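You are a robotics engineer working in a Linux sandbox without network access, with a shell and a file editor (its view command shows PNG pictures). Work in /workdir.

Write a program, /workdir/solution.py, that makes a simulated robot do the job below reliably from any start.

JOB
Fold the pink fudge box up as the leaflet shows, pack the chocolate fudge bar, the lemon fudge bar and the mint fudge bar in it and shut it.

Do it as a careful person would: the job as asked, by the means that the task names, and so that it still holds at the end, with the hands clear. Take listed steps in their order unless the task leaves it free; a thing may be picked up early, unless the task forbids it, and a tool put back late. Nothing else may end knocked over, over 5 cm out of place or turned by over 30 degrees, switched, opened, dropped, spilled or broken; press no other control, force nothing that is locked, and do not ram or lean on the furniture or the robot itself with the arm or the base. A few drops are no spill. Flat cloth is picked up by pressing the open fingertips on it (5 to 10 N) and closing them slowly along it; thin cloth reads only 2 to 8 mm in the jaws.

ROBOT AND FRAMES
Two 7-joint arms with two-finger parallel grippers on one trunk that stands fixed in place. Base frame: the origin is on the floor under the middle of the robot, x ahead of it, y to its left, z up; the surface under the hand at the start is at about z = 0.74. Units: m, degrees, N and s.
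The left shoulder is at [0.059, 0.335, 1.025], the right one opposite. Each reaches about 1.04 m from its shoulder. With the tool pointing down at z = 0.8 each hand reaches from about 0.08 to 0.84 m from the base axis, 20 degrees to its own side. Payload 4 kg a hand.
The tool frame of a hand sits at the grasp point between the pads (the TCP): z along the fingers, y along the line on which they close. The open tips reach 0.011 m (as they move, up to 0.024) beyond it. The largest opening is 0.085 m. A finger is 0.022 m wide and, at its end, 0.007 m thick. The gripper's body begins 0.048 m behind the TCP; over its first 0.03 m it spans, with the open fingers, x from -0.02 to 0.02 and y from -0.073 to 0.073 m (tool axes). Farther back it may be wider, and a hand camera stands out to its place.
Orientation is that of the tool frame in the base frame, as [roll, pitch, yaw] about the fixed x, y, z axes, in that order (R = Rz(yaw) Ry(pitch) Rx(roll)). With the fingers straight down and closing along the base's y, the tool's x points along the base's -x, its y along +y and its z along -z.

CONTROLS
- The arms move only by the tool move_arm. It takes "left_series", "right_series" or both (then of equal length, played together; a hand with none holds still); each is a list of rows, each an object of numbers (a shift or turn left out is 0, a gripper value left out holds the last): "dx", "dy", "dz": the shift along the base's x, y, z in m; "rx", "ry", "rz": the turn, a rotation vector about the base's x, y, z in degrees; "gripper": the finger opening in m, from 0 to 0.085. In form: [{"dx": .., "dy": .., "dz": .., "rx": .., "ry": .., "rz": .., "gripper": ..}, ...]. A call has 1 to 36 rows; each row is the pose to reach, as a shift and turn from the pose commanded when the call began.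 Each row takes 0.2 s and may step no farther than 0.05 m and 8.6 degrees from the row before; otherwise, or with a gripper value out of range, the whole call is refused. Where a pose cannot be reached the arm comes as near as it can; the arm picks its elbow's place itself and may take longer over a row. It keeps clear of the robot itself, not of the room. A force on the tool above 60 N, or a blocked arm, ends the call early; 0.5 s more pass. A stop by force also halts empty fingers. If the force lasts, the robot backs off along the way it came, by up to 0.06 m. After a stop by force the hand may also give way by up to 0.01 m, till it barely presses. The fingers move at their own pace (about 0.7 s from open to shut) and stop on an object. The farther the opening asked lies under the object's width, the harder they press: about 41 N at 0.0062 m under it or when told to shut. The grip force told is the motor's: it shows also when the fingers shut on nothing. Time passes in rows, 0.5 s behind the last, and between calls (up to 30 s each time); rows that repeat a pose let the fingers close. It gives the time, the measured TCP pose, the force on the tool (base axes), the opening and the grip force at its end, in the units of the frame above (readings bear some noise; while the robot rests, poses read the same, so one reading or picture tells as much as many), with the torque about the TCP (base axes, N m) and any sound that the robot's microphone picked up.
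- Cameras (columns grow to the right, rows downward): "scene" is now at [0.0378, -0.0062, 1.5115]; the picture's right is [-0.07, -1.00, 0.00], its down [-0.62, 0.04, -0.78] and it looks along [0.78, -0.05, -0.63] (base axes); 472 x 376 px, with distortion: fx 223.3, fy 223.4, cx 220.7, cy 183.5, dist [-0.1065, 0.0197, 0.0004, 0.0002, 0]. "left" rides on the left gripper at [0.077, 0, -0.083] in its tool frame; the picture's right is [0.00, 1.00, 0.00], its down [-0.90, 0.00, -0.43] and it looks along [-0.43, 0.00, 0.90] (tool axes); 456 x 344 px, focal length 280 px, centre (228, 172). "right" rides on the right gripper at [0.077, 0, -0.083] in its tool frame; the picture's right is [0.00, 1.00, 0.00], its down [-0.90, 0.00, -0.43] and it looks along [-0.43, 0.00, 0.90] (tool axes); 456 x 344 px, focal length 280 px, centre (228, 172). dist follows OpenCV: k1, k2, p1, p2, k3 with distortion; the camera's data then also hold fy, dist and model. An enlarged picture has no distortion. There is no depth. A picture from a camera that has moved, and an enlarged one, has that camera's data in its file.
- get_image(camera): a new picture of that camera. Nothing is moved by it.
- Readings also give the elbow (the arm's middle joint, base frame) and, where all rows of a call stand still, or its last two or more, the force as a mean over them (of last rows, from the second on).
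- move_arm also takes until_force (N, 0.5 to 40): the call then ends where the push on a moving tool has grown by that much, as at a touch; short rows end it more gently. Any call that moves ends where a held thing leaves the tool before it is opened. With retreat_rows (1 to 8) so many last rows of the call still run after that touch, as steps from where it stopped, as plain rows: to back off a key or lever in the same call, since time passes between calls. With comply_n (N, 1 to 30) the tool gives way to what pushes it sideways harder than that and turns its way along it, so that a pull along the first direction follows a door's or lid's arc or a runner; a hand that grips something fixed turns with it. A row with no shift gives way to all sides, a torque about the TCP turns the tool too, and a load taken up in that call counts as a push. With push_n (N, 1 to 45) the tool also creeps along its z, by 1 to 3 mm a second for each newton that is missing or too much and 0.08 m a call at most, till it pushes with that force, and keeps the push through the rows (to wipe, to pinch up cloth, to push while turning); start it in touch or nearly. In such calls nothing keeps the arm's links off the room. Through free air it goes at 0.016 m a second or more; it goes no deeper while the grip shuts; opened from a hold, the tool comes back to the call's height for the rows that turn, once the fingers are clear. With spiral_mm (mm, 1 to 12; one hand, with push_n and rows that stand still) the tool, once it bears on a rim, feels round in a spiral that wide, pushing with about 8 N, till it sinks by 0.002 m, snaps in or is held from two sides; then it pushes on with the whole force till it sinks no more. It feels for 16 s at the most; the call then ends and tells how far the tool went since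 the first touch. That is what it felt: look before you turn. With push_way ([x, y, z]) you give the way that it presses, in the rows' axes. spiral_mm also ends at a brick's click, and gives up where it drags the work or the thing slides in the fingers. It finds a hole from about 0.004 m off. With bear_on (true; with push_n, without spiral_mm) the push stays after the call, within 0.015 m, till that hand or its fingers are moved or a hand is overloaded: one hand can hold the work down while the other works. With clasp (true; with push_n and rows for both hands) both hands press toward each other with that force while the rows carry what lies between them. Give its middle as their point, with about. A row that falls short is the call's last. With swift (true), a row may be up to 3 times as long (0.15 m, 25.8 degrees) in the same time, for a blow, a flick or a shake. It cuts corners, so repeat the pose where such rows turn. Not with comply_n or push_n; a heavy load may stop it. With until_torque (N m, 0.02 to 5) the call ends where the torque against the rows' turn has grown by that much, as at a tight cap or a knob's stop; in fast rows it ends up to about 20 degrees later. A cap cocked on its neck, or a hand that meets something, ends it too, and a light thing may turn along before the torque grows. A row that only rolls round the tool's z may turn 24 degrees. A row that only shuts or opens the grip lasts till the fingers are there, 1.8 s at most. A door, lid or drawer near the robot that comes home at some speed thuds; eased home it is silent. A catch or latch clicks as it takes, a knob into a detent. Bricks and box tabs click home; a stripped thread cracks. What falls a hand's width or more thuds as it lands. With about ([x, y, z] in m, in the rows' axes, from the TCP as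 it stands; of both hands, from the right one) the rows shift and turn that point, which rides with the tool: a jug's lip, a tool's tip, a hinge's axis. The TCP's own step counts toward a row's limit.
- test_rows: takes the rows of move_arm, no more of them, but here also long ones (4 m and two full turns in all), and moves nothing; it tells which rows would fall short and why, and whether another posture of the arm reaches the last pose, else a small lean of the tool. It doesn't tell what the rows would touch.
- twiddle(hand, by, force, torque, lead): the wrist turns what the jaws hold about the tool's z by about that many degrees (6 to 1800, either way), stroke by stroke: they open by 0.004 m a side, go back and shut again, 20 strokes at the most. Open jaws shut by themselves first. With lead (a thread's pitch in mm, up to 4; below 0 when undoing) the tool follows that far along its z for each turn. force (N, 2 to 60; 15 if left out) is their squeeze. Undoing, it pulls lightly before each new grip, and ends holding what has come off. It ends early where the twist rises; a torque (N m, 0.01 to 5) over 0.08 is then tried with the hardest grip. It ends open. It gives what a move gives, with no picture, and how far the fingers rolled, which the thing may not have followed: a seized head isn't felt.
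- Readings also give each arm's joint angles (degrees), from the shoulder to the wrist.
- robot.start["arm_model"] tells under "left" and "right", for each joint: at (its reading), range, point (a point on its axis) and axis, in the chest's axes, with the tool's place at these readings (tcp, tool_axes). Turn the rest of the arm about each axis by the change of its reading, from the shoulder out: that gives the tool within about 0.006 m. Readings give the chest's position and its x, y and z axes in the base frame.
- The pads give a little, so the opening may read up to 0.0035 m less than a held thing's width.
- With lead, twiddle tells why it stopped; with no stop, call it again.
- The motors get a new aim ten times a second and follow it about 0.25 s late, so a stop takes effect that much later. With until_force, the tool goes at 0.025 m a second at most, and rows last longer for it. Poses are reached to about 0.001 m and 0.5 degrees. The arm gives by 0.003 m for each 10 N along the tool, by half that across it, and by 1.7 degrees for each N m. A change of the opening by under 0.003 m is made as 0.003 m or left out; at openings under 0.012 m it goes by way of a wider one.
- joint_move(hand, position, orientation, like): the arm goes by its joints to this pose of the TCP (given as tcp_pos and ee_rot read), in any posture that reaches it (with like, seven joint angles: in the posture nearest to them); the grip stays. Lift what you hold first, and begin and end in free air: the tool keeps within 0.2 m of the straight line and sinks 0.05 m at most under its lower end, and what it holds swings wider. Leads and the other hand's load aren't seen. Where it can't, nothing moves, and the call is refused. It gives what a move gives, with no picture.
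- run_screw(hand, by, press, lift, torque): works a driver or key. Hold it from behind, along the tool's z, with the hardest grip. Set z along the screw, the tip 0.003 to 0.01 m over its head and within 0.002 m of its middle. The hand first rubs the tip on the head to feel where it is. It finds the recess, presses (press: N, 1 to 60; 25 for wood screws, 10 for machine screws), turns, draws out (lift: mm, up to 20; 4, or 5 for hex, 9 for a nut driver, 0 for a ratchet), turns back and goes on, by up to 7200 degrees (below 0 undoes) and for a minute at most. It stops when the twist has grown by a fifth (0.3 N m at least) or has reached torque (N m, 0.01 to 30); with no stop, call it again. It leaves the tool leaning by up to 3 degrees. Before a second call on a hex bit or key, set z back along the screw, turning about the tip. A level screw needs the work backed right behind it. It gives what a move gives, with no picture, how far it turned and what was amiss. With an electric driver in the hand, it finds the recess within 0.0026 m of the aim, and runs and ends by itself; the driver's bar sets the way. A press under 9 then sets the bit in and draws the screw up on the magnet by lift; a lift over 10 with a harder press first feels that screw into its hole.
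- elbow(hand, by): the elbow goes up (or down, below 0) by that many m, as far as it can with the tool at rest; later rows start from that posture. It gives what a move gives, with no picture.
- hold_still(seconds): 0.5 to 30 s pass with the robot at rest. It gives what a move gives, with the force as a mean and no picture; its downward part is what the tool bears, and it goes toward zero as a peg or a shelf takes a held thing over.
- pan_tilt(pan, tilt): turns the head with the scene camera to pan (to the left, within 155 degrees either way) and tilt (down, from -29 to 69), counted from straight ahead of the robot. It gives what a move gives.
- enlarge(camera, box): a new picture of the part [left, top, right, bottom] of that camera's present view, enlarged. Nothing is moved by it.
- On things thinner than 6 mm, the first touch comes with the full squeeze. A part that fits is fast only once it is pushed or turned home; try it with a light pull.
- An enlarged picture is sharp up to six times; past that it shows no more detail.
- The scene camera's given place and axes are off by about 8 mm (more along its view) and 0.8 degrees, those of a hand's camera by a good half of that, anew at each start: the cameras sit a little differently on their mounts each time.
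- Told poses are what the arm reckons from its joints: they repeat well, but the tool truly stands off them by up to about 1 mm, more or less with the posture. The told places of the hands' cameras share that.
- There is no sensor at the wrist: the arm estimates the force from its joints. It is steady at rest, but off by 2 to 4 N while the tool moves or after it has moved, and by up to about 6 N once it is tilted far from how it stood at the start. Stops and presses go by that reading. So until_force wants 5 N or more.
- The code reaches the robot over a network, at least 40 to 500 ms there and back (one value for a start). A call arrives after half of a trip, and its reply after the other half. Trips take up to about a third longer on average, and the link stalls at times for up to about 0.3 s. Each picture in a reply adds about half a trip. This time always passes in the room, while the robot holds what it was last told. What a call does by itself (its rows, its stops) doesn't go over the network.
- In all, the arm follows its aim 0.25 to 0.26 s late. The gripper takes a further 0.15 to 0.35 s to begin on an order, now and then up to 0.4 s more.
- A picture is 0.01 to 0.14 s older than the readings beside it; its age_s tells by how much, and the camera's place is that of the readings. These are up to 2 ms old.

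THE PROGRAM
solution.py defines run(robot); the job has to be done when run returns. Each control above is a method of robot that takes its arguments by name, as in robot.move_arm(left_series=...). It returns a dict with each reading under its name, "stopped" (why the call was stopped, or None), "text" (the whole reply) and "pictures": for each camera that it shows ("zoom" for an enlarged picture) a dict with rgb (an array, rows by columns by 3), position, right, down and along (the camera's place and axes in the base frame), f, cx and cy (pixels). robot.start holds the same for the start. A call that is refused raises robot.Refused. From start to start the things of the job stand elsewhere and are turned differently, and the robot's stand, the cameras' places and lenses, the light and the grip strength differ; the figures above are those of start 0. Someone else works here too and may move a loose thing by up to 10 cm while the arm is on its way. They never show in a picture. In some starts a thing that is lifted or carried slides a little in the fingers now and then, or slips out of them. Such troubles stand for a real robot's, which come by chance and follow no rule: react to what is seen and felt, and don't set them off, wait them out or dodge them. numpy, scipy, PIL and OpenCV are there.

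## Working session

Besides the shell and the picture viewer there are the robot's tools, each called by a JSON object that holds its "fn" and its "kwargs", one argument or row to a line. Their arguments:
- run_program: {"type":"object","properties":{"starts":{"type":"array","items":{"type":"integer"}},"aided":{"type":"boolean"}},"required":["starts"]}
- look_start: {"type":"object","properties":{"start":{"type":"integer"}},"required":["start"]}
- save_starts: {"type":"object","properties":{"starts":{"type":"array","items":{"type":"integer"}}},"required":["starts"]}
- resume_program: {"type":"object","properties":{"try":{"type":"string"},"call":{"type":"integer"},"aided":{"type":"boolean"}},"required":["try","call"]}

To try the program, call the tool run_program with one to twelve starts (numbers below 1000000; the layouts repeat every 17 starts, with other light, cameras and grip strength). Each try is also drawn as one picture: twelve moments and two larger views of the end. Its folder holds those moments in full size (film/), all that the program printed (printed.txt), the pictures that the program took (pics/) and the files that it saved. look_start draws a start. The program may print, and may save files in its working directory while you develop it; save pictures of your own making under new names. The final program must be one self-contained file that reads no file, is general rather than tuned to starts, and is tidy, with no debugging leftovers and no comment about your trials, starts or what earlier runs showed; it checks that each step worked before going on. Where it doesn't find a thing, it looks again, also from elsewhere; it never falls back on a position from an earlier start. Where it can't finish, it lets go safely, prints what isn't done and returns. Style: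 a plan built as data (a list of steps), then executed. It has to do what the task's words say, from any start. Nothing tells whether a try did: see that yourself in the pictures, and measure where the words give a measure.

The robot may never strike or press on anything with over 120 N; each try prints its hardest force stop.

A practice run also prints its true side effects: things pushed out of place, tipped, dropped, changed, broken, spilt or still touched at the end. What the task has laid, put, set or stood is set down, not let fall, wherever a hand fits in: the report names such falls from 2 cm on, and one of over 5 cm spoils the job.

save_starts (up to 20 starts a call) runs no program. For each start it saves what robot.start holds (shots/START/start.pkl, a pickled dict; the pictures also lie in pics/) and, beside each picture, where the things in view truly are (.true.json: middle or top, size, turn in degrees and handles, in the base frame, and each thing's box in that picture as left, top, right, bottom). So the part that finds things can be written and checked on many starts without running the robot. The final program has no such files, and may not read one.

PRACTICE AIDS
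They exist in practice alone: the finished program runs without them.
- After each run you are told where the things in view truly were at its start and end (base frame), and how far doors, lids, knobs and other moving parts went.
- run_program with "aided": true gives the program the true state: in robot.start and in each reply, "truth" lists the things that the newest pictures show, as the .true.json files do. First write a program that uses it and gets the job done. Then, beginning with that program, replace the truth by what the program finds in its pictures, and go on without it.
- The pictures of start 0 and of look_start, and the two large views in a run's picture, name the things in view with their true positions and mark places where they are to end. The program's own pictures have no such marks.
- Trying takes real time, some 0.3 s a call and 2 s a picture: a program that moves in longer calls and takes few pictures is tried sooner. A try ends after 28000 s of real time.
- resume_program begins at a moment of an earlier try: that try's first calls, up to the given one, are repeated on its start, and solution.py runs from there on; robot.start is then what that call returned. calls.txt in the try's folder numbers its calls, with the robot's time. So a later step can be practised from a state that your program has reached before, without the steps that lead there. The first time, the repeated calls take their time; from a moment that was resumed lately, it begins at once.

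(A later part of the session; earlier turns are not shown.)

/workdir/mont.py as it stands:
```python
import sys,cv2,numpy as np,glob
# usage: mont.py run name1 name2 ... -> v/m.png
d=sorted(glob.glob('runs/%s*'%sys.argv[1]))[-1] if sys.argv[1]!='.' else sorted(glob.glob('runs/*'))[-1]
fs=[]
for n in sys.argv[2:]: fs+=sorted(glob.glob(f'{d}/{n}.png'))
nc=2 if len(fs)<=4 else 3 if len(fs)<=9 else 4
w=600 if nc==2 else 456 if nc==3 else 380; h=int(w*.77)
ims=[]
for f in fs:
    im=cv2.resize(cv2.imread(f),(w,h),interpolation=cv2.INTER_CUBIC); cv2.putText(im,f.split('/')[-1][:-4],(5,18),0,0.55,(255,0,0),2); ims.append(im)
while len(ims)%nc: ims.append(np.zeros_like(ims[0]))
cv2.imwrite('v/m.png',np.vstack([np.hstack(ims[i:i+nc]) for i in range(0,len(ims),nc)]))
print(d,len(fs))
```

{"fn": "run_program", "kwargs": {
  "starts": [16],
  "aided": true
}}

```text
start 16: the program crashed; ended at 148 s after 41 calls; force stops 0; side effects: fudge box is still touched; picture: runs/028_start16/film.png
truly, at the start (base frame, m): pink fudge box middle [0.571, -0.003, 0.741], turned 173.0 degrees; chocolate fudge bar middle [0.808, 0.163, 0.753], turned -80.0 degrees; pink fudge box inside top [0.571, -0.005, 0.743], turned 173.0 degrees; lemon fudge bar middle [0.806, 0.007, 0.753], turned -93.0 degrees; mint fudge bar middle [0.805, -0.129, 0.753], turned -101.0 degrees; pink fudge box inner wall middle [0.593, 0.165, 0.741], turned to -0.0 degrees (shut 90.0, open 0.0); pink fudge box wall top middle [0.589, 0.137, 0.741], turned to -0.0 degrees (shut 90.0, open 0.0); pink fudge box right front ear middle [0.479, 0.123, 0.741], turned to -0.0 degrees (shut 90.0, open 0.0); pink fudge box front wall middle [0.586, 0.109, 0.741], turned to -0.0 degrees (shut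 90.0, open 0.0); letter o tile middle [0.678, 0.493, 0.753], turned -81.0 degrees; pink fudge box right lid wing middle [0.446, -0.211, 0.741], turned to 0.0 degrees (shut 90.0, open 0.0); pink fudge box right back ear middle [0.451, -0.1, 0.741], turned to 0.0 degrees (shut 90.0, open 0.0); pink fudge box left front ear middle [0.692, 0.095, 0.741], turned to -0.0 degrees (shut 90.0, open 0.0); pink fudge box lid middle [0.543, -0.22, 0.741], turned to 0.0 degrees (shut 90.0, open 0.0); letter t tile middle [0.743, 0.493, 0.753], turned -81.0 degrees; pink fudge box back wall middle [0.557, -0.114, 0.741], turned to -0.0 degrees (shut 90.0, open 0.0)
truly, at the end (base frame, m): pink fudge box middle [0.601, -0.04, 0.741], turned 159.0 degrees; chocolate fudge bar middle [0.808, 0.163, 0.753], turned -80.0 degrees; pink fudge box inside top [0.601, -0.042, 0.743], turned 159.0 degrees; lemon fudge bar middle [0.806, 0.007, 0.753], turned -93.0 degrees; mint fudge bar middle [0.805, -0.129, 0.753], turned -101.0 degrees; pink fudge box right side middle [0.522, -0.01, 0.767], turned to 82.7 degrees (shut 90.0, open 0.0); pink fudge box left front ear middle [0.727, 0.031, 0.766], turned to -11.9 degrees (shut 90.0, open 0.0); pink fudge box right back ear middle [0.519, -0.097, 0.77], turned to 90.4 degrees (shut 90.0, open 0.0); pink fudge box back wall middle [0.561, -0.145, 0.742], turned to 0.3 degrees (shut 90.0, open 0.0); pink fudge box left side middle [0.681, -0.071, 0.767], turned to 81.8 degrees (shut 90.0, open 0.0); pink fudge box front wall middle [0.642, 0.064, 0.742], turned to 0.4 degrees (shut 90.0, open 0.0); pink fudge box wall top middle [0.653, 0.091, 0.742], turned to -0.1 degrees (shut 90.0, open 0.0); pink fudge box right front ear middle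 [0.569, 0.092, 0.768], turned to 12.4 degrees (shut 90.0, open 0.0); pink fudge box inner wall middle [0.663, 0.118, 0.742], turned to -0.0 degrees (shut 90.0, open 0.0); fudge box leaflet middle [0.949, 0.034, 0.873], turned -89.0 degrees; pink fudge box lid middle [0.522, -0.245, 0.742], turned to -0.4 degrees (shut 90.0, open 0.0)
truly, parts that move: pink fudge box inner wall turns from 90 (shut) to 0 (open) degrees: -0 at the start, -0 to -0 on the way, -0 at the end; pink fudge box wall top turns from 90 (shut) to 0 (open) degrees: -0 at the start, -0.1 to -0 on the way, -0.1 at the end; pink fudge box right front ear turns from 90 (shut) to 0 (open) degrees: -0 at the start, -27.9 to 12.4 on the way, 12.4 at the end; pink fudge box front wall turns from 90 (shut) to 0 (open) degrees: -0 at the start, -0 to 0.4 on the way, 0.4 at the end; pink fudge box right lid wing turns from 90 (shut) to 0 (open) degrees: 0 at the start, 0 to 0.1 on the way, 0.1 at the end; pink fudge box right back ear turns from 90 (shut) to 0 (open) degrees: 0 at the start, -27.9 to 153.8 on the way, 90.4 at the end; pink fudge box left front ear turns from 90 (shut) to 0 (open) degrees: -0 at the start, -27.9 to -0 on the way, -11.9 at the end; pink fudge box lid turns from 90 (shut) to 0 (open) degrees: 0 at the start, -0.9 to 0 on the way, -0.4 at the end
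173.0 0 
[11] top tip [56.1 18.8 22.1] g 19.9 F [ 5.5  1.3 12. ] box [-7.  0.  1.] 173.0 0 rs=147 rbe=-28 rfe=-28
[12] rel tip [125.9  20.2 100.7] g 19.5 F [ 1.8  0.9 -0.5] box [-7.  0.  1.] 173.0 0 rs=86 rfe=-12 rbe=-12
  OFF right [-0.0051 -0.0005  0.    ] right hand out of reach, approached as far as the arm can: row 12 (row 12: joint 4 at its end (1 is at the shoulder); short by 0.005 m and 0.0 degrees)
[15] edge tip [-139.    25.9    1.2] g 19.5 F [-14.8   2.2  -1.8] box [4. 1. 1.] 172.0 0 rs=86 rfe=-12 rbe=-12
[17] top tip [-57.   22.6  22.8] g 19.9 F [-4.9  2.3  9.4] box [5. 2. 1.] 172.0 0 ls=147 rs=86 lbe=-28 lfe=-28 rfe=-12 rbe=-12
[18] rel tip [-120.2   20.6   99.9] g 19.5 F [ 0.3  0.7 -0.8] box [5. 2. 1.] 172.0 0 rs=86 ls=86 rfe=-12 lfe=-12 lbe=-12 rbe=-12
[21] ear tip [54.2 53.8 17.1] g 0.0 F [-0.5  1.2 -2. ] box [0. 0. 1.] 172.0 0 rbe=154 rs=83 ls=86 lfe=-12 rfe=-12 lbe=-12
[22] rel tip [ 51.5 109.7  90.2] g 0.0 F [1.8 0.4 0.4] box [0. 0. 1.] 172.0 0 rbe=91 ls=86 rs=82 lfe=-12 rfe=-12 lbe=-12
[25] ear tip [-43.9  54.2  18.2] g 0.0 F [ 2.2  1.1 -0.3] box [-1. -0.  1.] 172.0 0 lbe=142 ls=82 rs=82 rbe=91 rfe=-12 lfe=-12
[26] rel tip [-41.2 109.8  89.3] g 0.0 F [-0.1  0.4  0.4] box [-1. -0.  1.] 172.0 0 lbe=84 rs=82 ls=82 rfe=-12 lfe=-12 rbe=91
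[38] ear tip [ 47.  -51.5   7.4] g 0.0 F [ 0.6 -4.9 17.2] box [-33.  36.   1.] 160.0 0 rfe=12 rs=92 rbe=90 ls=82 lbe=83 lfe=-12
[39] rel tip [  47.8 -108.6   69.3] g 0.0 F [-1.2 -1.3  0.2] box [-34.  34.   1.] 159.0 0 rs=83 rfe=12 rbe=90 ls=82 lbe=83 lfe=-12
  OFF left [-0.0401  0.0136 -0.021 ] left hand out of reach, approached as far as the arm can: row 5 (row 5: joint 4 at its end (1 is at the shoulder); short by 0.007 m and 7.0 degrees)
Traceback (most recent call last):
  File "solution.py", line 12, in run
    b.ear(b.F,1,-1); b.ear(b.F,-1,-1); b.park(b.F,-0.2); b.snap('d'); b.locate()
                     ~~~~~^^^^^^^^^^^
  File "/workdir/dev.py", line 49, in ear
    turn(b,**{h:R(q0,0.09)})
    ~~~~^^^^^^^^^^^^^^^^^^^^
  File "/workdir/lib.py", line 158, in turn
    r=b.go(**{h:turnpath(b,h,w) for h,w in W.items()})
  File "/workdir/lib.py", line 75, in go
    if s.strict and e>0.01: raise RuntimeError('short')
                            ^^^^^^^^^^^^^^^^^^^^^^^^^^^
RuntimeError: short
```

```bash
cd /workdir; head -16 runs/028*/printed.txt; python3 mont.py . e 'f[0-9]*' 'g?' h
```

```text
[9] edge tip [139.5  21.4  -1. ] g 19.9 F [12.3  2.8  2.7] box [-4.  1.  1.] 173.0 0 
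[11] top tip [56.1 18.8 22.1] g 19.9 F [ 5.5  1.3 12. ] box [-7.  0.  1.] 173.0 0 rs=147 rbe=-28 rfe=-28
[12] rel tip [125.9  20.2 100.7] g 19.5 F [ 1.8  0.9 -0.5] box [-7.  0.  1.] 173.0 0 rs=86 rfe=-12 rbe=-12
  OFF right [-0.0051 -0.0005  0.    ] right hand out of reach, approached as far as the arm can: row 12 (row 12: joint 4 at its end (1 is at the shoulder); short by 0.005 m and 0.0 degrees)
[15] edge tip [-139.    25.9    1.2] g 19.5 F [-14.8   2.2  -1.8] box [4. 1. 1.] 172.0 0 rs=86 rfe=-12 rbe=-12
[17] top tip [-57.   22.6  22.8] g 19.9 F [-4.9  2.3  9.4] box [5. 2. 1.] 172.0 0 ls=147 rs=86 lbe=-28 lfe=-28 rfe=-12 rbe=-12
[18] rel tip [-120.2   20.6   99.9] g 19.5 F [ 0.3  0.7 -0.8] box [5. 2. 1.] 172.0 0 rs=86 ls=86 rfe=-12 lfe=-12 lbe=-12 rbe=-12
[21] ear tip [54.2 53.8 17.1] g 0.0 F [-0.5  1.2 -2. ] box [0. 0. 1.] 172.0 0 rbe=154 rs=83 ls=86 lfe=-12 rfe=-12 lbe=-12
[22] rel tip [ 51.5 109.7  90.2] g 0.0 F [1.8 0.4 0.4] box [0. 0. 1.] 172.0 0 rbe=91 ls=86 rs=82 lfe=-12 rfe=-12 lbe=-12
[25] ear tip [-43.9  54.2  18.2] g 0.0 F [ 2.2  1.1 -0.3] box [-1. -0.  1.] 172.0 0 lbe=142 ls=82 rs=82 rbe=91 rfe=-12 lfe=-12
[26] rel tip [-41.2 109.8  89.3] g 0.0 F [-0.1  0.4  0.4] box [-1. -0.  1.] 172.0 0 lbe=84 rs=82 ls=82 rfe=-12 lfe=-12 rbe=91
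[38] ear tip [ 47.  -51.5   7.4] g 0.0 F [ 0.6 -4.9 17.2] box [-33.  36.   1.] 160.0 0 rfe=12 rs=92 rbe=90 ls=82 lbe=83 lfe=-12
[39] rel tip [  47.8 -108.6   69.3] g 0.0 F [-1.2 -1.3  0.2] box [-34.  34.   1.] 159.0 0 rs=83 rfe=12 rbe=90 ls=82 lbe=83 lfe=-12
  OFF left [-0.0401  0.0136 -0.021 ] left hand out of reach, approached as far as the arm can: row 5 (row 5: joint 4 at its end (1 is at the shoulder); short by 0.007 m and 7.0 degrees)
Traceback (most recent call last):
  File "/workdir/mont.py", line 12, in <module>
    cv2.imwrite('v/m.png',np.vstack([np.hstack(ims[i:i+nc]) for i in range(0,len(ims),nc)]))
                          ~~~~~~~~~^^^^^^^^^^^^^^^^^^^^^^^^^^^^^^^^^^^^^^^^^^^^^^^^^^^^^^^^
ValueError: need at least one array to concatenate
```

View /workdir/v/m.png

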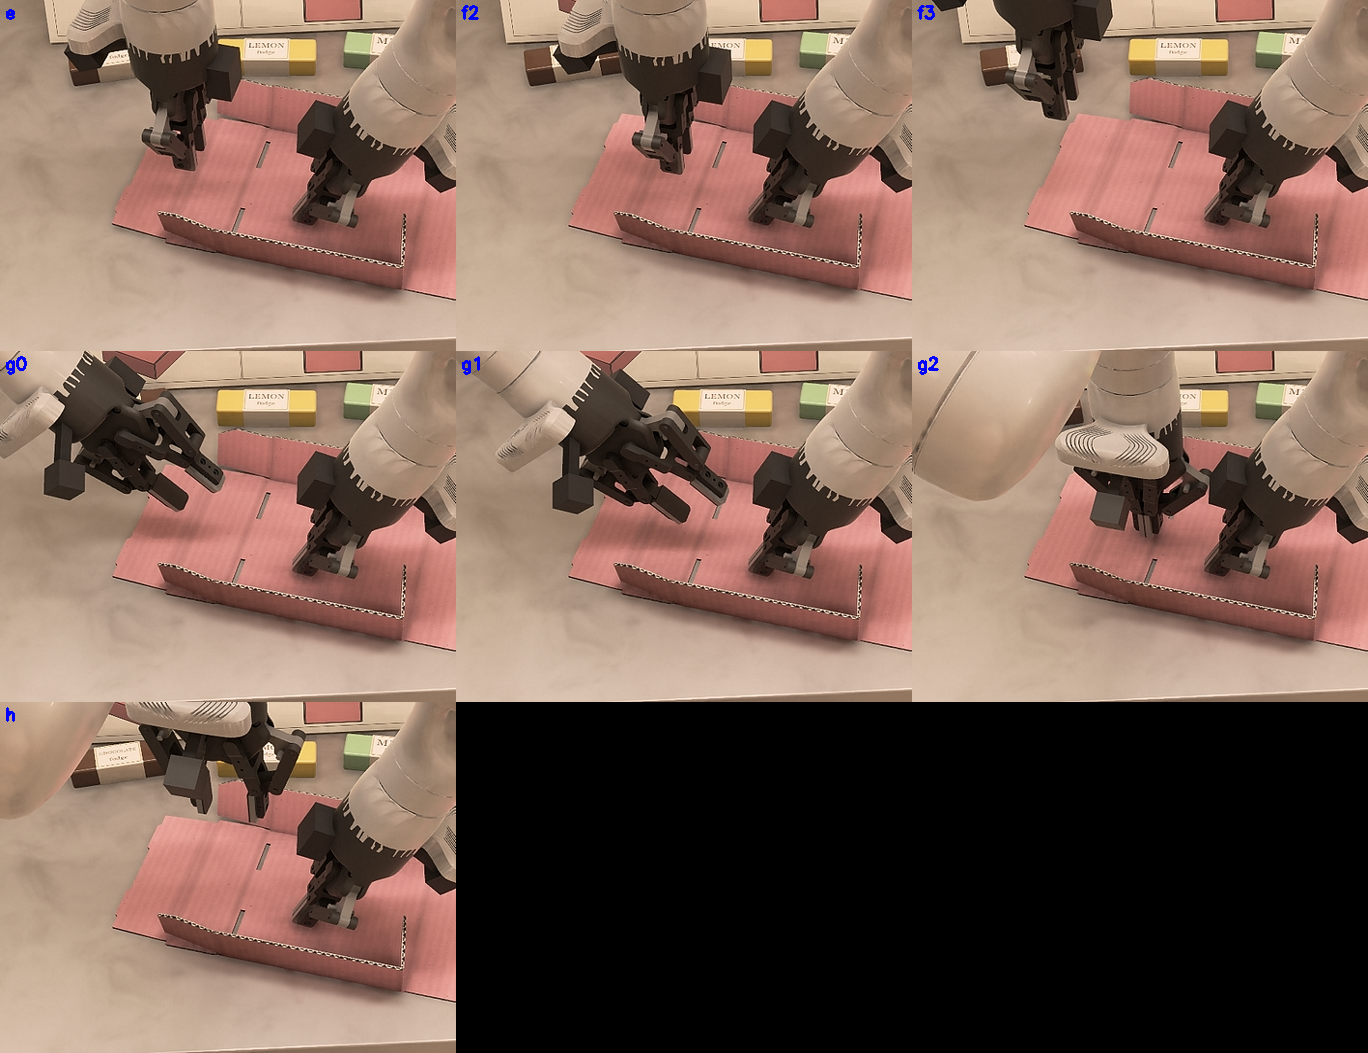

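```bash
cd /workdir && cat lib.py
```

```text
import numpy as np, cv2
from scipy.spatial.transform import Rotation as Rot
np.set_printoptions(precision=4, suppress=True, linewidth=200)
A=np.array
def unit(v): v=A(v,float); return v/np.linalg.norm(v)
def Rz(a): return Rot.from_euler('z',a,degrees=True).as_matrix()
def Rx(a): return Rot.from_euler('x',a,degrees=True).as_matrix()
def Ry(a): return Rot.from_euler('y',a,degrees=True).as_matrix()
def reach(w):
    lat=0.0376-(0.085-w)/2
    return 0.011+(np.sqrt(0.05715**2-lat**2)-0.04304)*0.013/0.0141
def frame(z,x):
    z=unit(z); x=A(x,float); x=unit(x-z*(x@z)); return np.c_[x,np.cross(z,x),z]
def extra(r): return ' | '.join(l for l in r['text'].split('\n') if not l.startswith(('time_s','left_','right_','chest','head','left joints','right joints')))
class Rob:
    strict=True
    def __init__(s,robot):
        s.r=robot; s.last=robot.start; s.p={}; s.R={}; s.g={}; s.T={}; s.n=0
        for h in ('left','right'):
            s.sync(h); s.g[h]=s.last[h+'_grip_width']
        s.note(s.last)
    def note(s,r):
        for t in r.get('truth',[]): s.T[t['name'].replace('pink fudge ','').replace('box ','')]=t
    def pos(s,h): return A(s.last[h+'_tcp_pos'])
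    def rot(s,h): return Rot.from_euler('xyz',s.last[h+'_ee_rot'],degrees=True).as_matrix()
    def force(s,h): return A(s.last[h+'_force'])
    def sync(s,h): s.p[h]=s.pos(h); s.R[h]=s.rot(h)
    def call(s,name,**kw):
        r=getattr(s.r,name)(**kw); s.n+=1
        if 'left_tcp_pos' in r: s.last=r
        s.note(r); return r
    def go(s,left=None,right=None,step=0.04,astep=8.0,**kw):
        """each: list of (p,R,g); lists of equal length"""
        W={h:w for h,w in (('left',left),('right',right)) if w is not None}
        W={h:(w if isinstance(w,list) else [w]) for h,w in W.items()}
        n=max(len(w) for w in W.values())
        cur={h:(s.p[h],s.R[h],s.g[h]) for h in W}; rows={h:[] for h in W}
        for i in range(n):
            tg={}; k=1
            for h,w in W.items():
                t=w[min(i,len(w)-1)]
                t=tuple(cur[h][j] if (j>=len(t) or t[j] is None) else t[j] for j in range(3)); t=(A(t[0],float),t[1],t[2])
                rv=Rot.from_matrix(t[1]@cur[h][1].T).as_rotvec(); tg[h]=(t,rv)
                k=max(k,int(np.ceil(np.linalg.norm(t[0]-cur[h][0])/step-1e-6)),int(np.ceil(np.degrees(np.linalg.norm(rv))/astep-1e-6)))
            for h,(t,rv) in tg.items():
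                c=cur[h]
                for j in range(1,k+1):
                    f=j/k; rows[h].append((c[0]+(t[0]-c[0])*f,Rot.from_rotvec(rv*f).as_matrix()@c[1],t[2]))
                cur[h]=t
        N=len(next(iter(rows.values())))
        a=-36
        while a+36<N:
            a+=36; args={}
            for h in W:
                L=[]
                for p,R,g in rows[h][a:a+36]:
                    d=p-s.p[h]; rv=Rot.from_matrix(R@s.R[h].T).as_rotvec(degrees=True)
                    L.append(dict(dx=d[0],dy=d[1],dz=d[2],rx=rv[0],ry=rv[1],rz=rv[2],gripper=float(np.clip(g,0,0.085))))
                args[h+'_series']=[{k:float(v) for k,v in l.items()} for l in L]
            r=s.call('move_arm',**args,**kw)
            for h in W: s.p[h],s.R[h],s.g[h]=rows[h][min(a+35,N-1)]
            if r['stopped']:
                print('  STOP',r['stopped'][:70])
                for h in W: s.sync(h)
                if 'held thing' in r['stopped']:
                    import re
                    a+=min(int(re.search(r'row (\d+)',r['stopped']).group(1)),N-a-1)-36; continue
                break
            if 'push_n' in kw:
                for h in W: s.sync(h)
            for h in W:
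                e=np.linalg.norm(s.pos(h)-s.p[h])
                if 'out of reach' in r['text'] or 'short by' in r['text'] or e>0.03:
                    print('  OFF',h,s.pos(h)-s.p[h],extra(r))
                    if s.strict and e>0.01: raise RuntimeError('short')
        return r
    def test(s,**W):
        args={}
        for h,w in W.items():
            L=[]
            for p,R,g in (w if isinstance(w,list) else [w]):
                d=p-s.p[h]; rv=Rot.from_matrix(R@s.R[h].T).as_rotvec(degrees=True)
                L.append({k:float(v) for k,v in dict(dx=d[0],dy=d[1],dz=d[2],rx=rv[0],ry=rv[1],rz=rv[2],gripper=g).items()})
            args[h+'_series']=L
        return s.call('test_rows',**args)
    def mv(s,h,w,**kw): return s.go(**{h:w},**kw)
    def pic(s,cam,name=None,box=None):
        r=s.call('get_image',camera=cam) if box is None else s.call('enlarge',camera=cam,box=[int(b) for b in box])
        p=next(iter(r['pictures'].values()))
        if name: cv2.imwrite(name+'.png',p['rgb'][:,:,::-1])
        return p
    def ang(s,tag=''):
        tr={t['name'].replace('pink fudge ','').replace('box ',''):t for t in s.last.get('truth',[])}
        b=tr.get('box')
        print(f'[{s.n}] t={s.last["time_s"]:.0f}',tag,{n:t['now'] for n,t in tr.items() if 'now' in t and abs(t['now'])>0.6}, b and (b['centre'],b['yaw'],b['tilt']),'F',s.force('left'),s.force('right'))
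def project(p,X):
    d=A(X,float)-p['position']; x=d@p['right']/(d@p['along']); y=d@p['down']/(d@p['along'])
    if 'dist' in p:
        k=p['dist']; r=x*x+y*y; s=1+k[0]*r+k[1]*r*r
        x,y=x*s+2*k[2]*x*y+k[3]*(r+2*x*x), y*s+k[2]*(r+2*y*y)+2*k[3]*x*y
    return np.stack([p['cx']+p['f']*x,p['cy']+p.get('fy',p['f'])*y],-1)
def zoom(b,X,name=None,half=60,cam='scene'):
    if not hasattr(b,'scene'): b.scene=b.pic('scene')
    u,v=project(b.scene,X)
    return b.pic('scene',name,[max(0,u-half),max(0,v-half*.8),min(472,u+half),min(376,v+half*.8)])
def tipose(tip,z,x,g):
    R=frame(z,x); return (A(tip)-R[:,2]*reach(g),R,g)
def sd(a): return np.sin(np.radians(a))
def cd(a): return np.cos(np.radians(a))
class Arm:
    def __init__(s,start,h):
        m=start['arm_model'][h]; C=A(start['chest axes']).T; o=A(start['chest position'])
        s.h=h; s.at=A(m['at']); s.lim=A(m['range']); s.pt=A(m['point'])@C.T+o; s.ax=A([unit(a) for a in A(m['axis'])@C.T])
        s.tcp=C@A(m['tcp'])+o; U,_,V=np.linalg.svd(C@A(m['tool_axes']).T); s.R0=U@V
    def fk(s,q):
        R=np.eye(3); t=np.zeros(3); P=[];X=[]
        Rs=Rot.from_rotvec(s.ax*np.radians(A(q)-s.at)[:,None]).as_matrix()
        for i in range(7):
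            P.append(R@s.pt[i]+t); X.append(R@s.ax[i])
            t=t+R@(s.pt[i]-Rs[i]@s.pt[i]); R=R@Rs[i]
        return R@s.tcp+t,R@s.R0,A(P),A(X)
    def ik(s,p,R,q0,it=60,pull=None):
        q=A(q0,float).copy()
        for k in range(it):
            a,Ra,P,X=s.fk(q); e=np.r_[p-a,0.3*Rot.from_matrix(R@Ra.T).as_rotvec()]
            J=np.r_[np.cross(X,a-P).T,0.3*X.T]; Ji=J.T@np.linalg.inv(J@J.T+1e-4*np.eye(6)); d=Ji@e
            if pull is not None and k<it-8: d=d+(np.eye(7)-Ji@J)@np.radians(pull(q,P))
            elif np.linalg.norm(e)<1e-5: break
            d=d*min(1,0.4/max(1e-9,np.abs(d).max()))
            q=np.clip(q+np.degrees(d),s.lim[:,0]+1,s.lim[:,1]-1)
        return q,np.linalg.norm(e)
    def margin(s,q): return np.minimum(q-s.lim[:,0],s.lim[:,1]-q).min()
    def best(s,p,R):
        out=[]; home=A([-10,40,-45,80,25,70,0.])
        for j7 in (-150,-50,50,150):
            q0=home.copy(); q0[6]=j7
            q,e=s.ik(p,R,q0,pull=lambda q,P:0.3*(home-q)*A([1,1,1,0,.3,.3,0]))
            out.append((e>1e-3,-min(s.margin(q),30),np.abs(q-home)[:6].sum(),q))
        out.sort(key=lambda o:o[:3]); return out[0][3],not out[0][0]
def jmove(b,h,pose,like=None):
    if not hasattr(b,'arm'): b.arm={k:Arm(b.r.start,k) for k in ('left','right')}
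    p,R,g=pose
    if like is None: like,ok=b.arm[h].best(p,R)
    r=b.call('joint_move',hand=h,position=[float(v) for v in p],orientation=[float(v) for v in Rot.from_matrix(R).as_euler('xyz',degrees=True)],like=[float(v) for v in like])
    b.p[h]=A(p); b.R[h]=R
    print('  jmove',h,np.round(like),r[h+'_joint angles'],b.pos(h)-p,extra(r))
    if g is not None and abs(g-b.g[h])>0.001: b.mv(h,(None,None,g))
def turnpath(b,h,pose,n=12):
    if not hasattr(b,'arm'): b.arm={k:Arm(b.r.start,k) for k in ('left','right')}
    p,R,g=pose; q0=A(b.last[h+'_joint angles']); q1,ok=b.arm[h].best(p,R)
    R0=b.R[h]
    sw=Rot.align_vectors([R[:,2]],[R0[:,2]])[0]
    D=(sw.as_matrix()@R0).T@R; roll=np.degrees(np.arctan2(D[1,0],D[0,0]))
    sg=np.sign(b.arm[h].ax[6]@b.arm[h].R0[:,2]); want=(q1[6]-q0[6])*sg
    roll+=360*np.round((want-roll)/360)
    return [(b.p[h]+(p-b.p[h])*f,Rot.from_rotvec(sw.as_rotvec()*f).as_matrix()@R0@Rz(roll*f),g) for f in np.linspace(0,1,n+1)[1:]]
def turn(b,**W):
    r=b.go(**{h:turnpath(b,h,w) for h,w in W.items()})
    if 0: print('  turn',{h:b.last[h+'_joint angles'] for h in W})
```

```bash
cd /workdir && cat dev.py && cat solution.py && cat mont.py && ls runs | tail -5 && cat runs/028_start16/printed.txt | tail -60
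```

```text
from lib import *
class Job(Rob):
    def __init__(b,robot):
        super().__init__(robot); b.scene=b.pic('scene'); b.locate()
    def locate(b):
        box=b.T['box']; b.c=A(box['centre']); b.c[2]=0.74; R=Rz(box['yaw'])
        if R[0,0]>0: R[:,0]*=-1; b.F,b.K='right','left'
        else: b.F,b.K='left','right'
        b.B=R
    def W(b,x,y,z): return b.c+b.B@A([x,y,z])
    def P(b,tip,z,x,g=0): return tipose(b.W(*tip),b.B@A(z),b.B@A(x),g)
    def st(b,tag,h=None,names=None):
        box=b.T['box']; tr={t['name'].replace('pink fudge ','').replace('box ',''):t for t in b.last.get('truth',[])}
        s=''
        if h: s=f'tip {np.round(b.B.T@(b.pos(h)+b.rot(h)[:,2]*reach(b.last[h+"_grip_width"])-b.c)*1000,1)} g {b.last[h+"_grip_width"]*1000:.1f} F {np.round(b.B.T@b.force(h),1)}'
        ab=lambda n:''.join(w[0] for w in n.split()) if n not in('lid','lid flap') else n[-4:]
        print(f'[{b.n}] {tag}',s,'box',np.round(b.B.T@(A(box['centre'])-b.c)*1000),box['yaw'],box['tilt'],' '.join(f"{ab(n)}={t['now']:.0f}" for n,t in tr.items() if 'now' in t and abs(t['now'])>1.5))
    def snap(b,name,at=(0,0,0.02),half=50): zoom(b,b.W(*at),name,half)
    def hold(b,h,x,y,lean,depth=0.014):
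        """lean: degrees, + leans toward +y"""
        z=[0,-sd(lean),-cd(lean)]; xx=[0,np.sign(lean),0]
        top=b.P((x,y,0.10),z,xx)
        turn(b,**{h:top})
        p,R,g=b.P((x,y,0.008),z,xx)
        b.mv(h,[(p+[0,0,0.01],R,g),(p,R,g)])
        r=b.mv(h,[(p,R,g)]*8,push_n=32,push_way=[0,0,-1],bear_on=True)
        b.held=(h,p,R)
    def unhold(b):
        h,p,R=b.held; b.mv(h,(p,R,0),step=0.006); b.mv(h,(p+[0,0,0.12],R,0))
    def park(b,h,y):
        b.mv(h,(b.p[h]+[0,0,max(0,0.92-b.p[h][2])],)); p=b.W(0.03,y,0.2); b.mv(h,(p,))
    def side(b,s,y=0.02):
        b.locate()
        h=b.K; g=0.02; L=0.0508; hx=0.0816; z0=-0.0005; r=L-0.011
        R=lambda x,z: b.P((s*(x+0.011),y,z),[0,0,-1],[1,0,0],g)
        arc=lambda a: R(hx+r*cd(a),z0+r*sd(a))
        turn(b,**{h:R(0.14,0.1)})
        b.mv(h,[R(0.14,0.02),R(0.14,z0),R(0.14,z0)])
        b.mv(h,arc(0),step=0.004); b.st('edge',h)
        b.mv(h,[arc(a) for a in range(6,157,6)]); b.call('hold_still',seconds=8); b.st('top',h)
        b.mv(h,[arc(a) for a in range(132,60,-12)]+[R(0.115,0.04),R(0.115,0.1)]); b.st('rel',h)
    def ear(b,h,sx,sy,amax=152):
        r=0.042; z=0.018
        def peg(a):
            d=A([-sx*sd(a),sy*cd(a)]); n=A([sx*cd(a),sy*sd(a)])
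            return A([sx*0.0816,sy*0.0833])+r*d+(0.0015+0.011*abs(n[0])+0.007*abs(n[1]))*n
        R=lambda q,z: b.P((q[0],q[1],z),[0,0,-1],[1,0,0],0)
        q0=(sx*0.128,sy*0.125); b.locate()
        turn(b,**{h:R(q0,0.09)})
        b.mv(h,[R(q0,z)]+[R(peg(a),z) for a in np.linspace(0,amax,17)]); b.call('hold_still',seconds=6); b.st('ear',h)
        b.mv(h,[R(peg(a),z) for a in np.linspace(amax,70,7)]+[R(peg(70),0.09)]); b.st('rel',h)
    def tip(b,h): return b.B.T@(b.pos(h)+b.rot(h)[:,2]*reach(b.last[h+"_grip_width"])-b.c)
    def front1(b,ov=0.005):
        h=b.F; g=0.02; hy=0.1377; z0=-0.0005
        R=lambda u,z: b.P((0,-(u+0.011),z),[0,0,-1],[0,-1,0],g)
        turn(b,**{h:R(0.202,0.1)})
        b.mv(h,[R(0.202,0.02),R(0.202,z0),R(0.202,z0)])
        b.mv(h,[R(0.188,z0)]*3,step=0.004); b.st('probe',h)
        L=-b.tip(h)[1]-0.011-hy; print('L',L)
        def arc(a):
            r=L-np.interp(a,[30,60],[ov,0.011]); return R(hy+r*cd(a),z0+r*sd(a))
        b.mv(h,[arc(a) for a in range(0,37,6)]); b.st('36',h)
        b.mv(h,[arc(a) for a in range(42,121,6)]); b.call('hold_still',seconds=4); b.st('top',h); b.snap('e',(0,-0.1,0.02))
        b.mv(h,[arc(100),arc(80),arc(60),R(0.18,0.03),R(0.18,z0),R(0.15,z0)],step=0.01); b.st('down',h)
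        b.mv(h,[R(0.132,z0)]*3,step=0.004); b.st('probe',h)
        L=-b.tip(h)[1]-0.011-0.0866; print('L',L)
        arc=lambda a: R(0.0866+(L-0.010)*cd(a),z0+(L-0.010)*sd(a))
        b.mv(h,[arc(a) for a in range(0,91,6)]); b.call('hold_still',seconds=4); b.st('90',h); b.snap('f2',(0,-0.1,0.02))
        b.mv(h,[arc(a) for a in range(80,30,-10)]+[R(0.15,0.04),R(0.15,0.1)]); b.st('rel',h); b.snap('f3',(0,-0.1,0.02))
    def vee(b,a,al,g):
        """a = (u,v) inner tip corner of the outer finger relative to front hinge"""
        e=A([cd(al),sd(al)]); m=A(a)+e*g/2
        return b.P((0,-0.0866+m[0],0.0015+m[1]),[0,sd(al),-cd(al)],[1,0,0],g)
    def front2(b):
        h=b.F; r=0.034
        def w(ps,du=0,dv=0):
            p2=min(ps,90)
            q=A([0.0067*sd(p2),0.0511+0.0067*cd(p2)])+np.interp(ps,[70,170],[0.031,0.04])*A([sd(ps),cd(ps)])+0.0015*A([-cd(ps),sd(ps)])
            a=A([-0.0015,min(r,q[1])]); d=q-a
            return b.vee(a+[du,dv],np.degrees(np.arctan2(d[1],d[0])),np.linalg.norm(d))
        turn(b,**{h:w(65,-0.07,0.04)})
        b.mv(h,[w(65,-0.07,0.005),w(65,-0.045,0.005)]); b.st('near',h); b.snap('g0',(0,-0.1,0.02))
        b.mv(h,[w(65,-0.02,0.005),w(65)],step=0.004); b.st('up',h); b.snap('g1',(0,-0.1,0.02))
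        for T in (65,90,115,140,160):
            r_=b.mv(h,[w(ps) for ps in np.arange(T+2.5,min(T+26,181),2.5)]); b.st('ps%d'%(T+25),h); print(extra(r_).replace('stops so far',''),end='')
        r=b.mv(h,[(None,None,0)]*3); print(extra(r)); b.st('pinch',h); b.snap('g2',(0,-0.1,0.02))
        b.mv(h,[(None,None,0.04)]*3); b.mv(h,(b.p[h]+[0,0,0.1],)); b.st('rel',h); b.snap('h',(0,-0.1,0.02))
import sys
sys.path.insert(0,'/workdir')
from dev import *
def run(robot):
    b=Job(robot)
    b.park(b.K,0.2)
    b.hold(b.F,0,-0.02,-35)
    b.side(1); b.side(-1)
    b.ear(b.K,1,1); b.ear(b.K,-1,1); b.park(b.K,0.2)
    b.unhold(); b.park(b.F,-0.2); b.locate()
    b.hold(b.K,0,0.02,25)
    b.ear(b.F,1,-1); b.ear(b.F,-1,-1); b.park(b.F,-0.2); b.snap('d'); b.locate()
    b.front1(); b.front2(); b.unhold(); b.st('end')
import sys,cv2,numpy as np,glob
# usage: mont.py run name1 name2 ... -> v/m.png
d=sorted(glob.glob('runs/%s*'%sys.argv[1]))[-1] if sys.argv[1]!='.' else sorted(glob.glob('runs/*'))[-1]
fs=[]
for n in sys.argv[2:]: fs+=sorted(glob.glob(f'{d}/{n}.png'))
nc=2 if len(fs)<=4 else 3 if len(fs)<=9 else 4
w=600 if nc==2 else 456 if nc==3 else 380; h=int(w*.77)
ims=[]
for f in fs:
    im=cv2.resize(cv2.imread(f),(w,h),interpolation=cv2.INTER_CUBIC); cv2.putText(im,f.split('/')[-1][:-4],(5,18),0,0.55,(255,0,0),2); ims.append(im)
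while len(ims)%nc: ims.append(np.zeros_like(ims[0]))
cv2.imwrite('v/m.png',np.vstack([np.hstack(ims[i:i+nc]) for i in range(0,len(ims),nc)]))
print(d,len(fs))
024_start16
025_start16
026_start16
027_start16
028_start16
[9] edge tip [139.5  21.4  -1. ] g 19.9 F [12.3  2.8  2.7] box [-4.  1.  1.] 173.0 0 
[11] top tip [56.1 18.8 22.1] g 19.9 F [ 5.5  1.3 12. ] box [-7.  0.  1.] 173.0 0 rs=147 rbe=-28 rfe=-28
[12] rel tip [125.9  20.2 100.7] g 19.5 F [ 1.8  0.9 -0.5] box [-7.  0.  1.] 173.0 0 rs=86 rfe=-12 rbe=-12
  OFF right [-0.0051 -0.0005  0.    ] right hand out of reach, approached as far as the arm can: row 12 (row 12: joint 4 at its end (1 is at the shoulder); short by 0.005 m and 0.0 degrees)
[15] edge tip [-139.    25.9    1.2] g 19.5 F [-14.8   2.2  -1.8] box [4. 1. 1.] 172.0 0 rs=86 rfe=-12 rbe=-12
[17] top tip [-57.   22.6  22.8] g 19.9 F [-4.9  2.3  9.4] box [5. 2. 1.] 172.0 0 ls=147 rs=86 lbe=-28 lfe=-28 rfe=-12 rbe=-12
[18] rel tip [-120.2   20.6   99.9] g 19.5 F [ 0.3  0.7 -0.8] box [5. 2. 1.] 172.0 0 rs=86 ls=86 rfe=-12 lfe=-12 lbe=-12 rbe=-12
[21] ear tip [54.2 53.8 17.1] g 0.0 F [-0.5  1.2 -2. ] box [0. 0. 1.] 172.0 0 rbe=154 rs=83 ls=86 lfe=-12 rfe=-12 lbe=-12
[22] rel tip [ 51.5 109.7  90.2] g 0.0 F [1.8 0.4 0.4] box [0. 0. 1.] 172.0 0 rbe=91 ls=86 rs=82 lfe=-12 rfe=-12 lbe=-12
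[25] ear tip [-43.9  54.2  18.2] g 0.0 F [ 2.2  1.1 -0.3] box [-1. -0.  1.] 172.0 0 lbe=142 ls=82 rs=82 rbe=91 rfe=-12 lfe=-12
[26] rel tip [-41.2 109.8  89.3] g 0.0 F [-0.1  0.4  0.4] box [-1. -0.  1.] 172.0 0 lbe=84 rs=82 ls=82 rfe=-12 lfe=-12 rbe=91
[38] ear tip [ 47.  -51.5   7.4] g 0.0 F [ 0.6 -4.9 17.2] box [-33.  36.   1.] 160.0 0 rfe=12 rs=92 rbe=90 ls=82 lbe=83 lfe=-12
[39] rel tip [  47.8 -108.6   69.3] g 0.0 F [-1.2 -1.3  0.2] box [-34.  34.   1.] 159.0 0 rs=83 rfe=12 rbe=90 ls=82 lbe=83 lfe=-12
  OFF left [-0.0401  0.0136 -0.021 ] left hand out of reach, approached as far as the arm can: row 5 (row 5: joint 4 at its end (1 is at the shoulder); short by 0.007 m and 7.0 degrees)
Traceback (most recent call last):
  File "solution.py", line 12, in run
    b.ear(b.F,1,-1); b.ear(b.F,-1,-1); b.park(b.F,-0.2); b.snap('d'); b.locate()
                     ~~~~~^^^^^^^^^^^
  File "/workdir/dev.py", line 49, in ear
    turn(b,**{h:R(q0,0.09)})
    ~~~~^^^^^^^^^^^^^^^^^^^^
  File "/workdir/lib.py", line 158, in turn
    r=b.go(**{h:turnpath(b,h,w) for h,w in W.items()})
  File "/workdir/lib.py", line 75, in go
    if s.strict and e>0.01: raise RuntimeError('short')
                            ^^^^^^^^^^^^^^^^^^^^^^^^^^^
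RuntimeError: short
```

```bash
cd /workdir && cat runs/028_start16/calls.txt | cut -c1-200 && ls runs/028_start16 runs/028_start16/film
```

```text
1 0.1 s get_image
2 1.0 s move_arm
3 2.8 s move_arm
4 10.7 s move_arm
5 12.1 s move_arm
6 14.3 s move_arm
7 17.4 s move_arm
8 19.6 s move_arm
9 21.3 s move_arm
10 27.1 s move_arm
11 35.7 s hold_still
12 38.2 s move_arm
13 41.4 s move_arm
14 43.8 s move_arm
15 45.5 s move_arm
16 51.3 s move_arm
17 59.9 s hold_still
18 62.4 s move_arm
19 65.5 s move_arm
20 69.9 s move_arm
21 76.5 s hold_still
22 79.1 s move_arm
23 82.2 s move_arm
24 87.6 s move_arm
25 94.2 s hold_still
26 97.4 s move_arm
27 98.4 s move_arm
28 99.9 s move_arm
29 100.7 s move_arm
30 102.0 s move_arm
31 102.8 s move_arm
32 104.6 s move_arm
33 113.2 s move_arm
34 114.6 s move_arm
35 116.8 s move_arm
36 124.7 s move_arm
37 129.3 s move_arm
38 135.9 s hold_still
39 138.3 s move_arm
40 146.2 s move_arm
41 148.0 s move_arm
runs/028_start16:
calls.txt
film
film.png
pics
printed.txt
solution.py

runs/028_start16/film:
00_0s.png
01_11s.png
02_17s.png
03_36s.png
04_51s.png
05_65s.png
06_77s.png
07_88s.png
08_100s.png
09_125s.png
10_136s.png
11_148s.png
```

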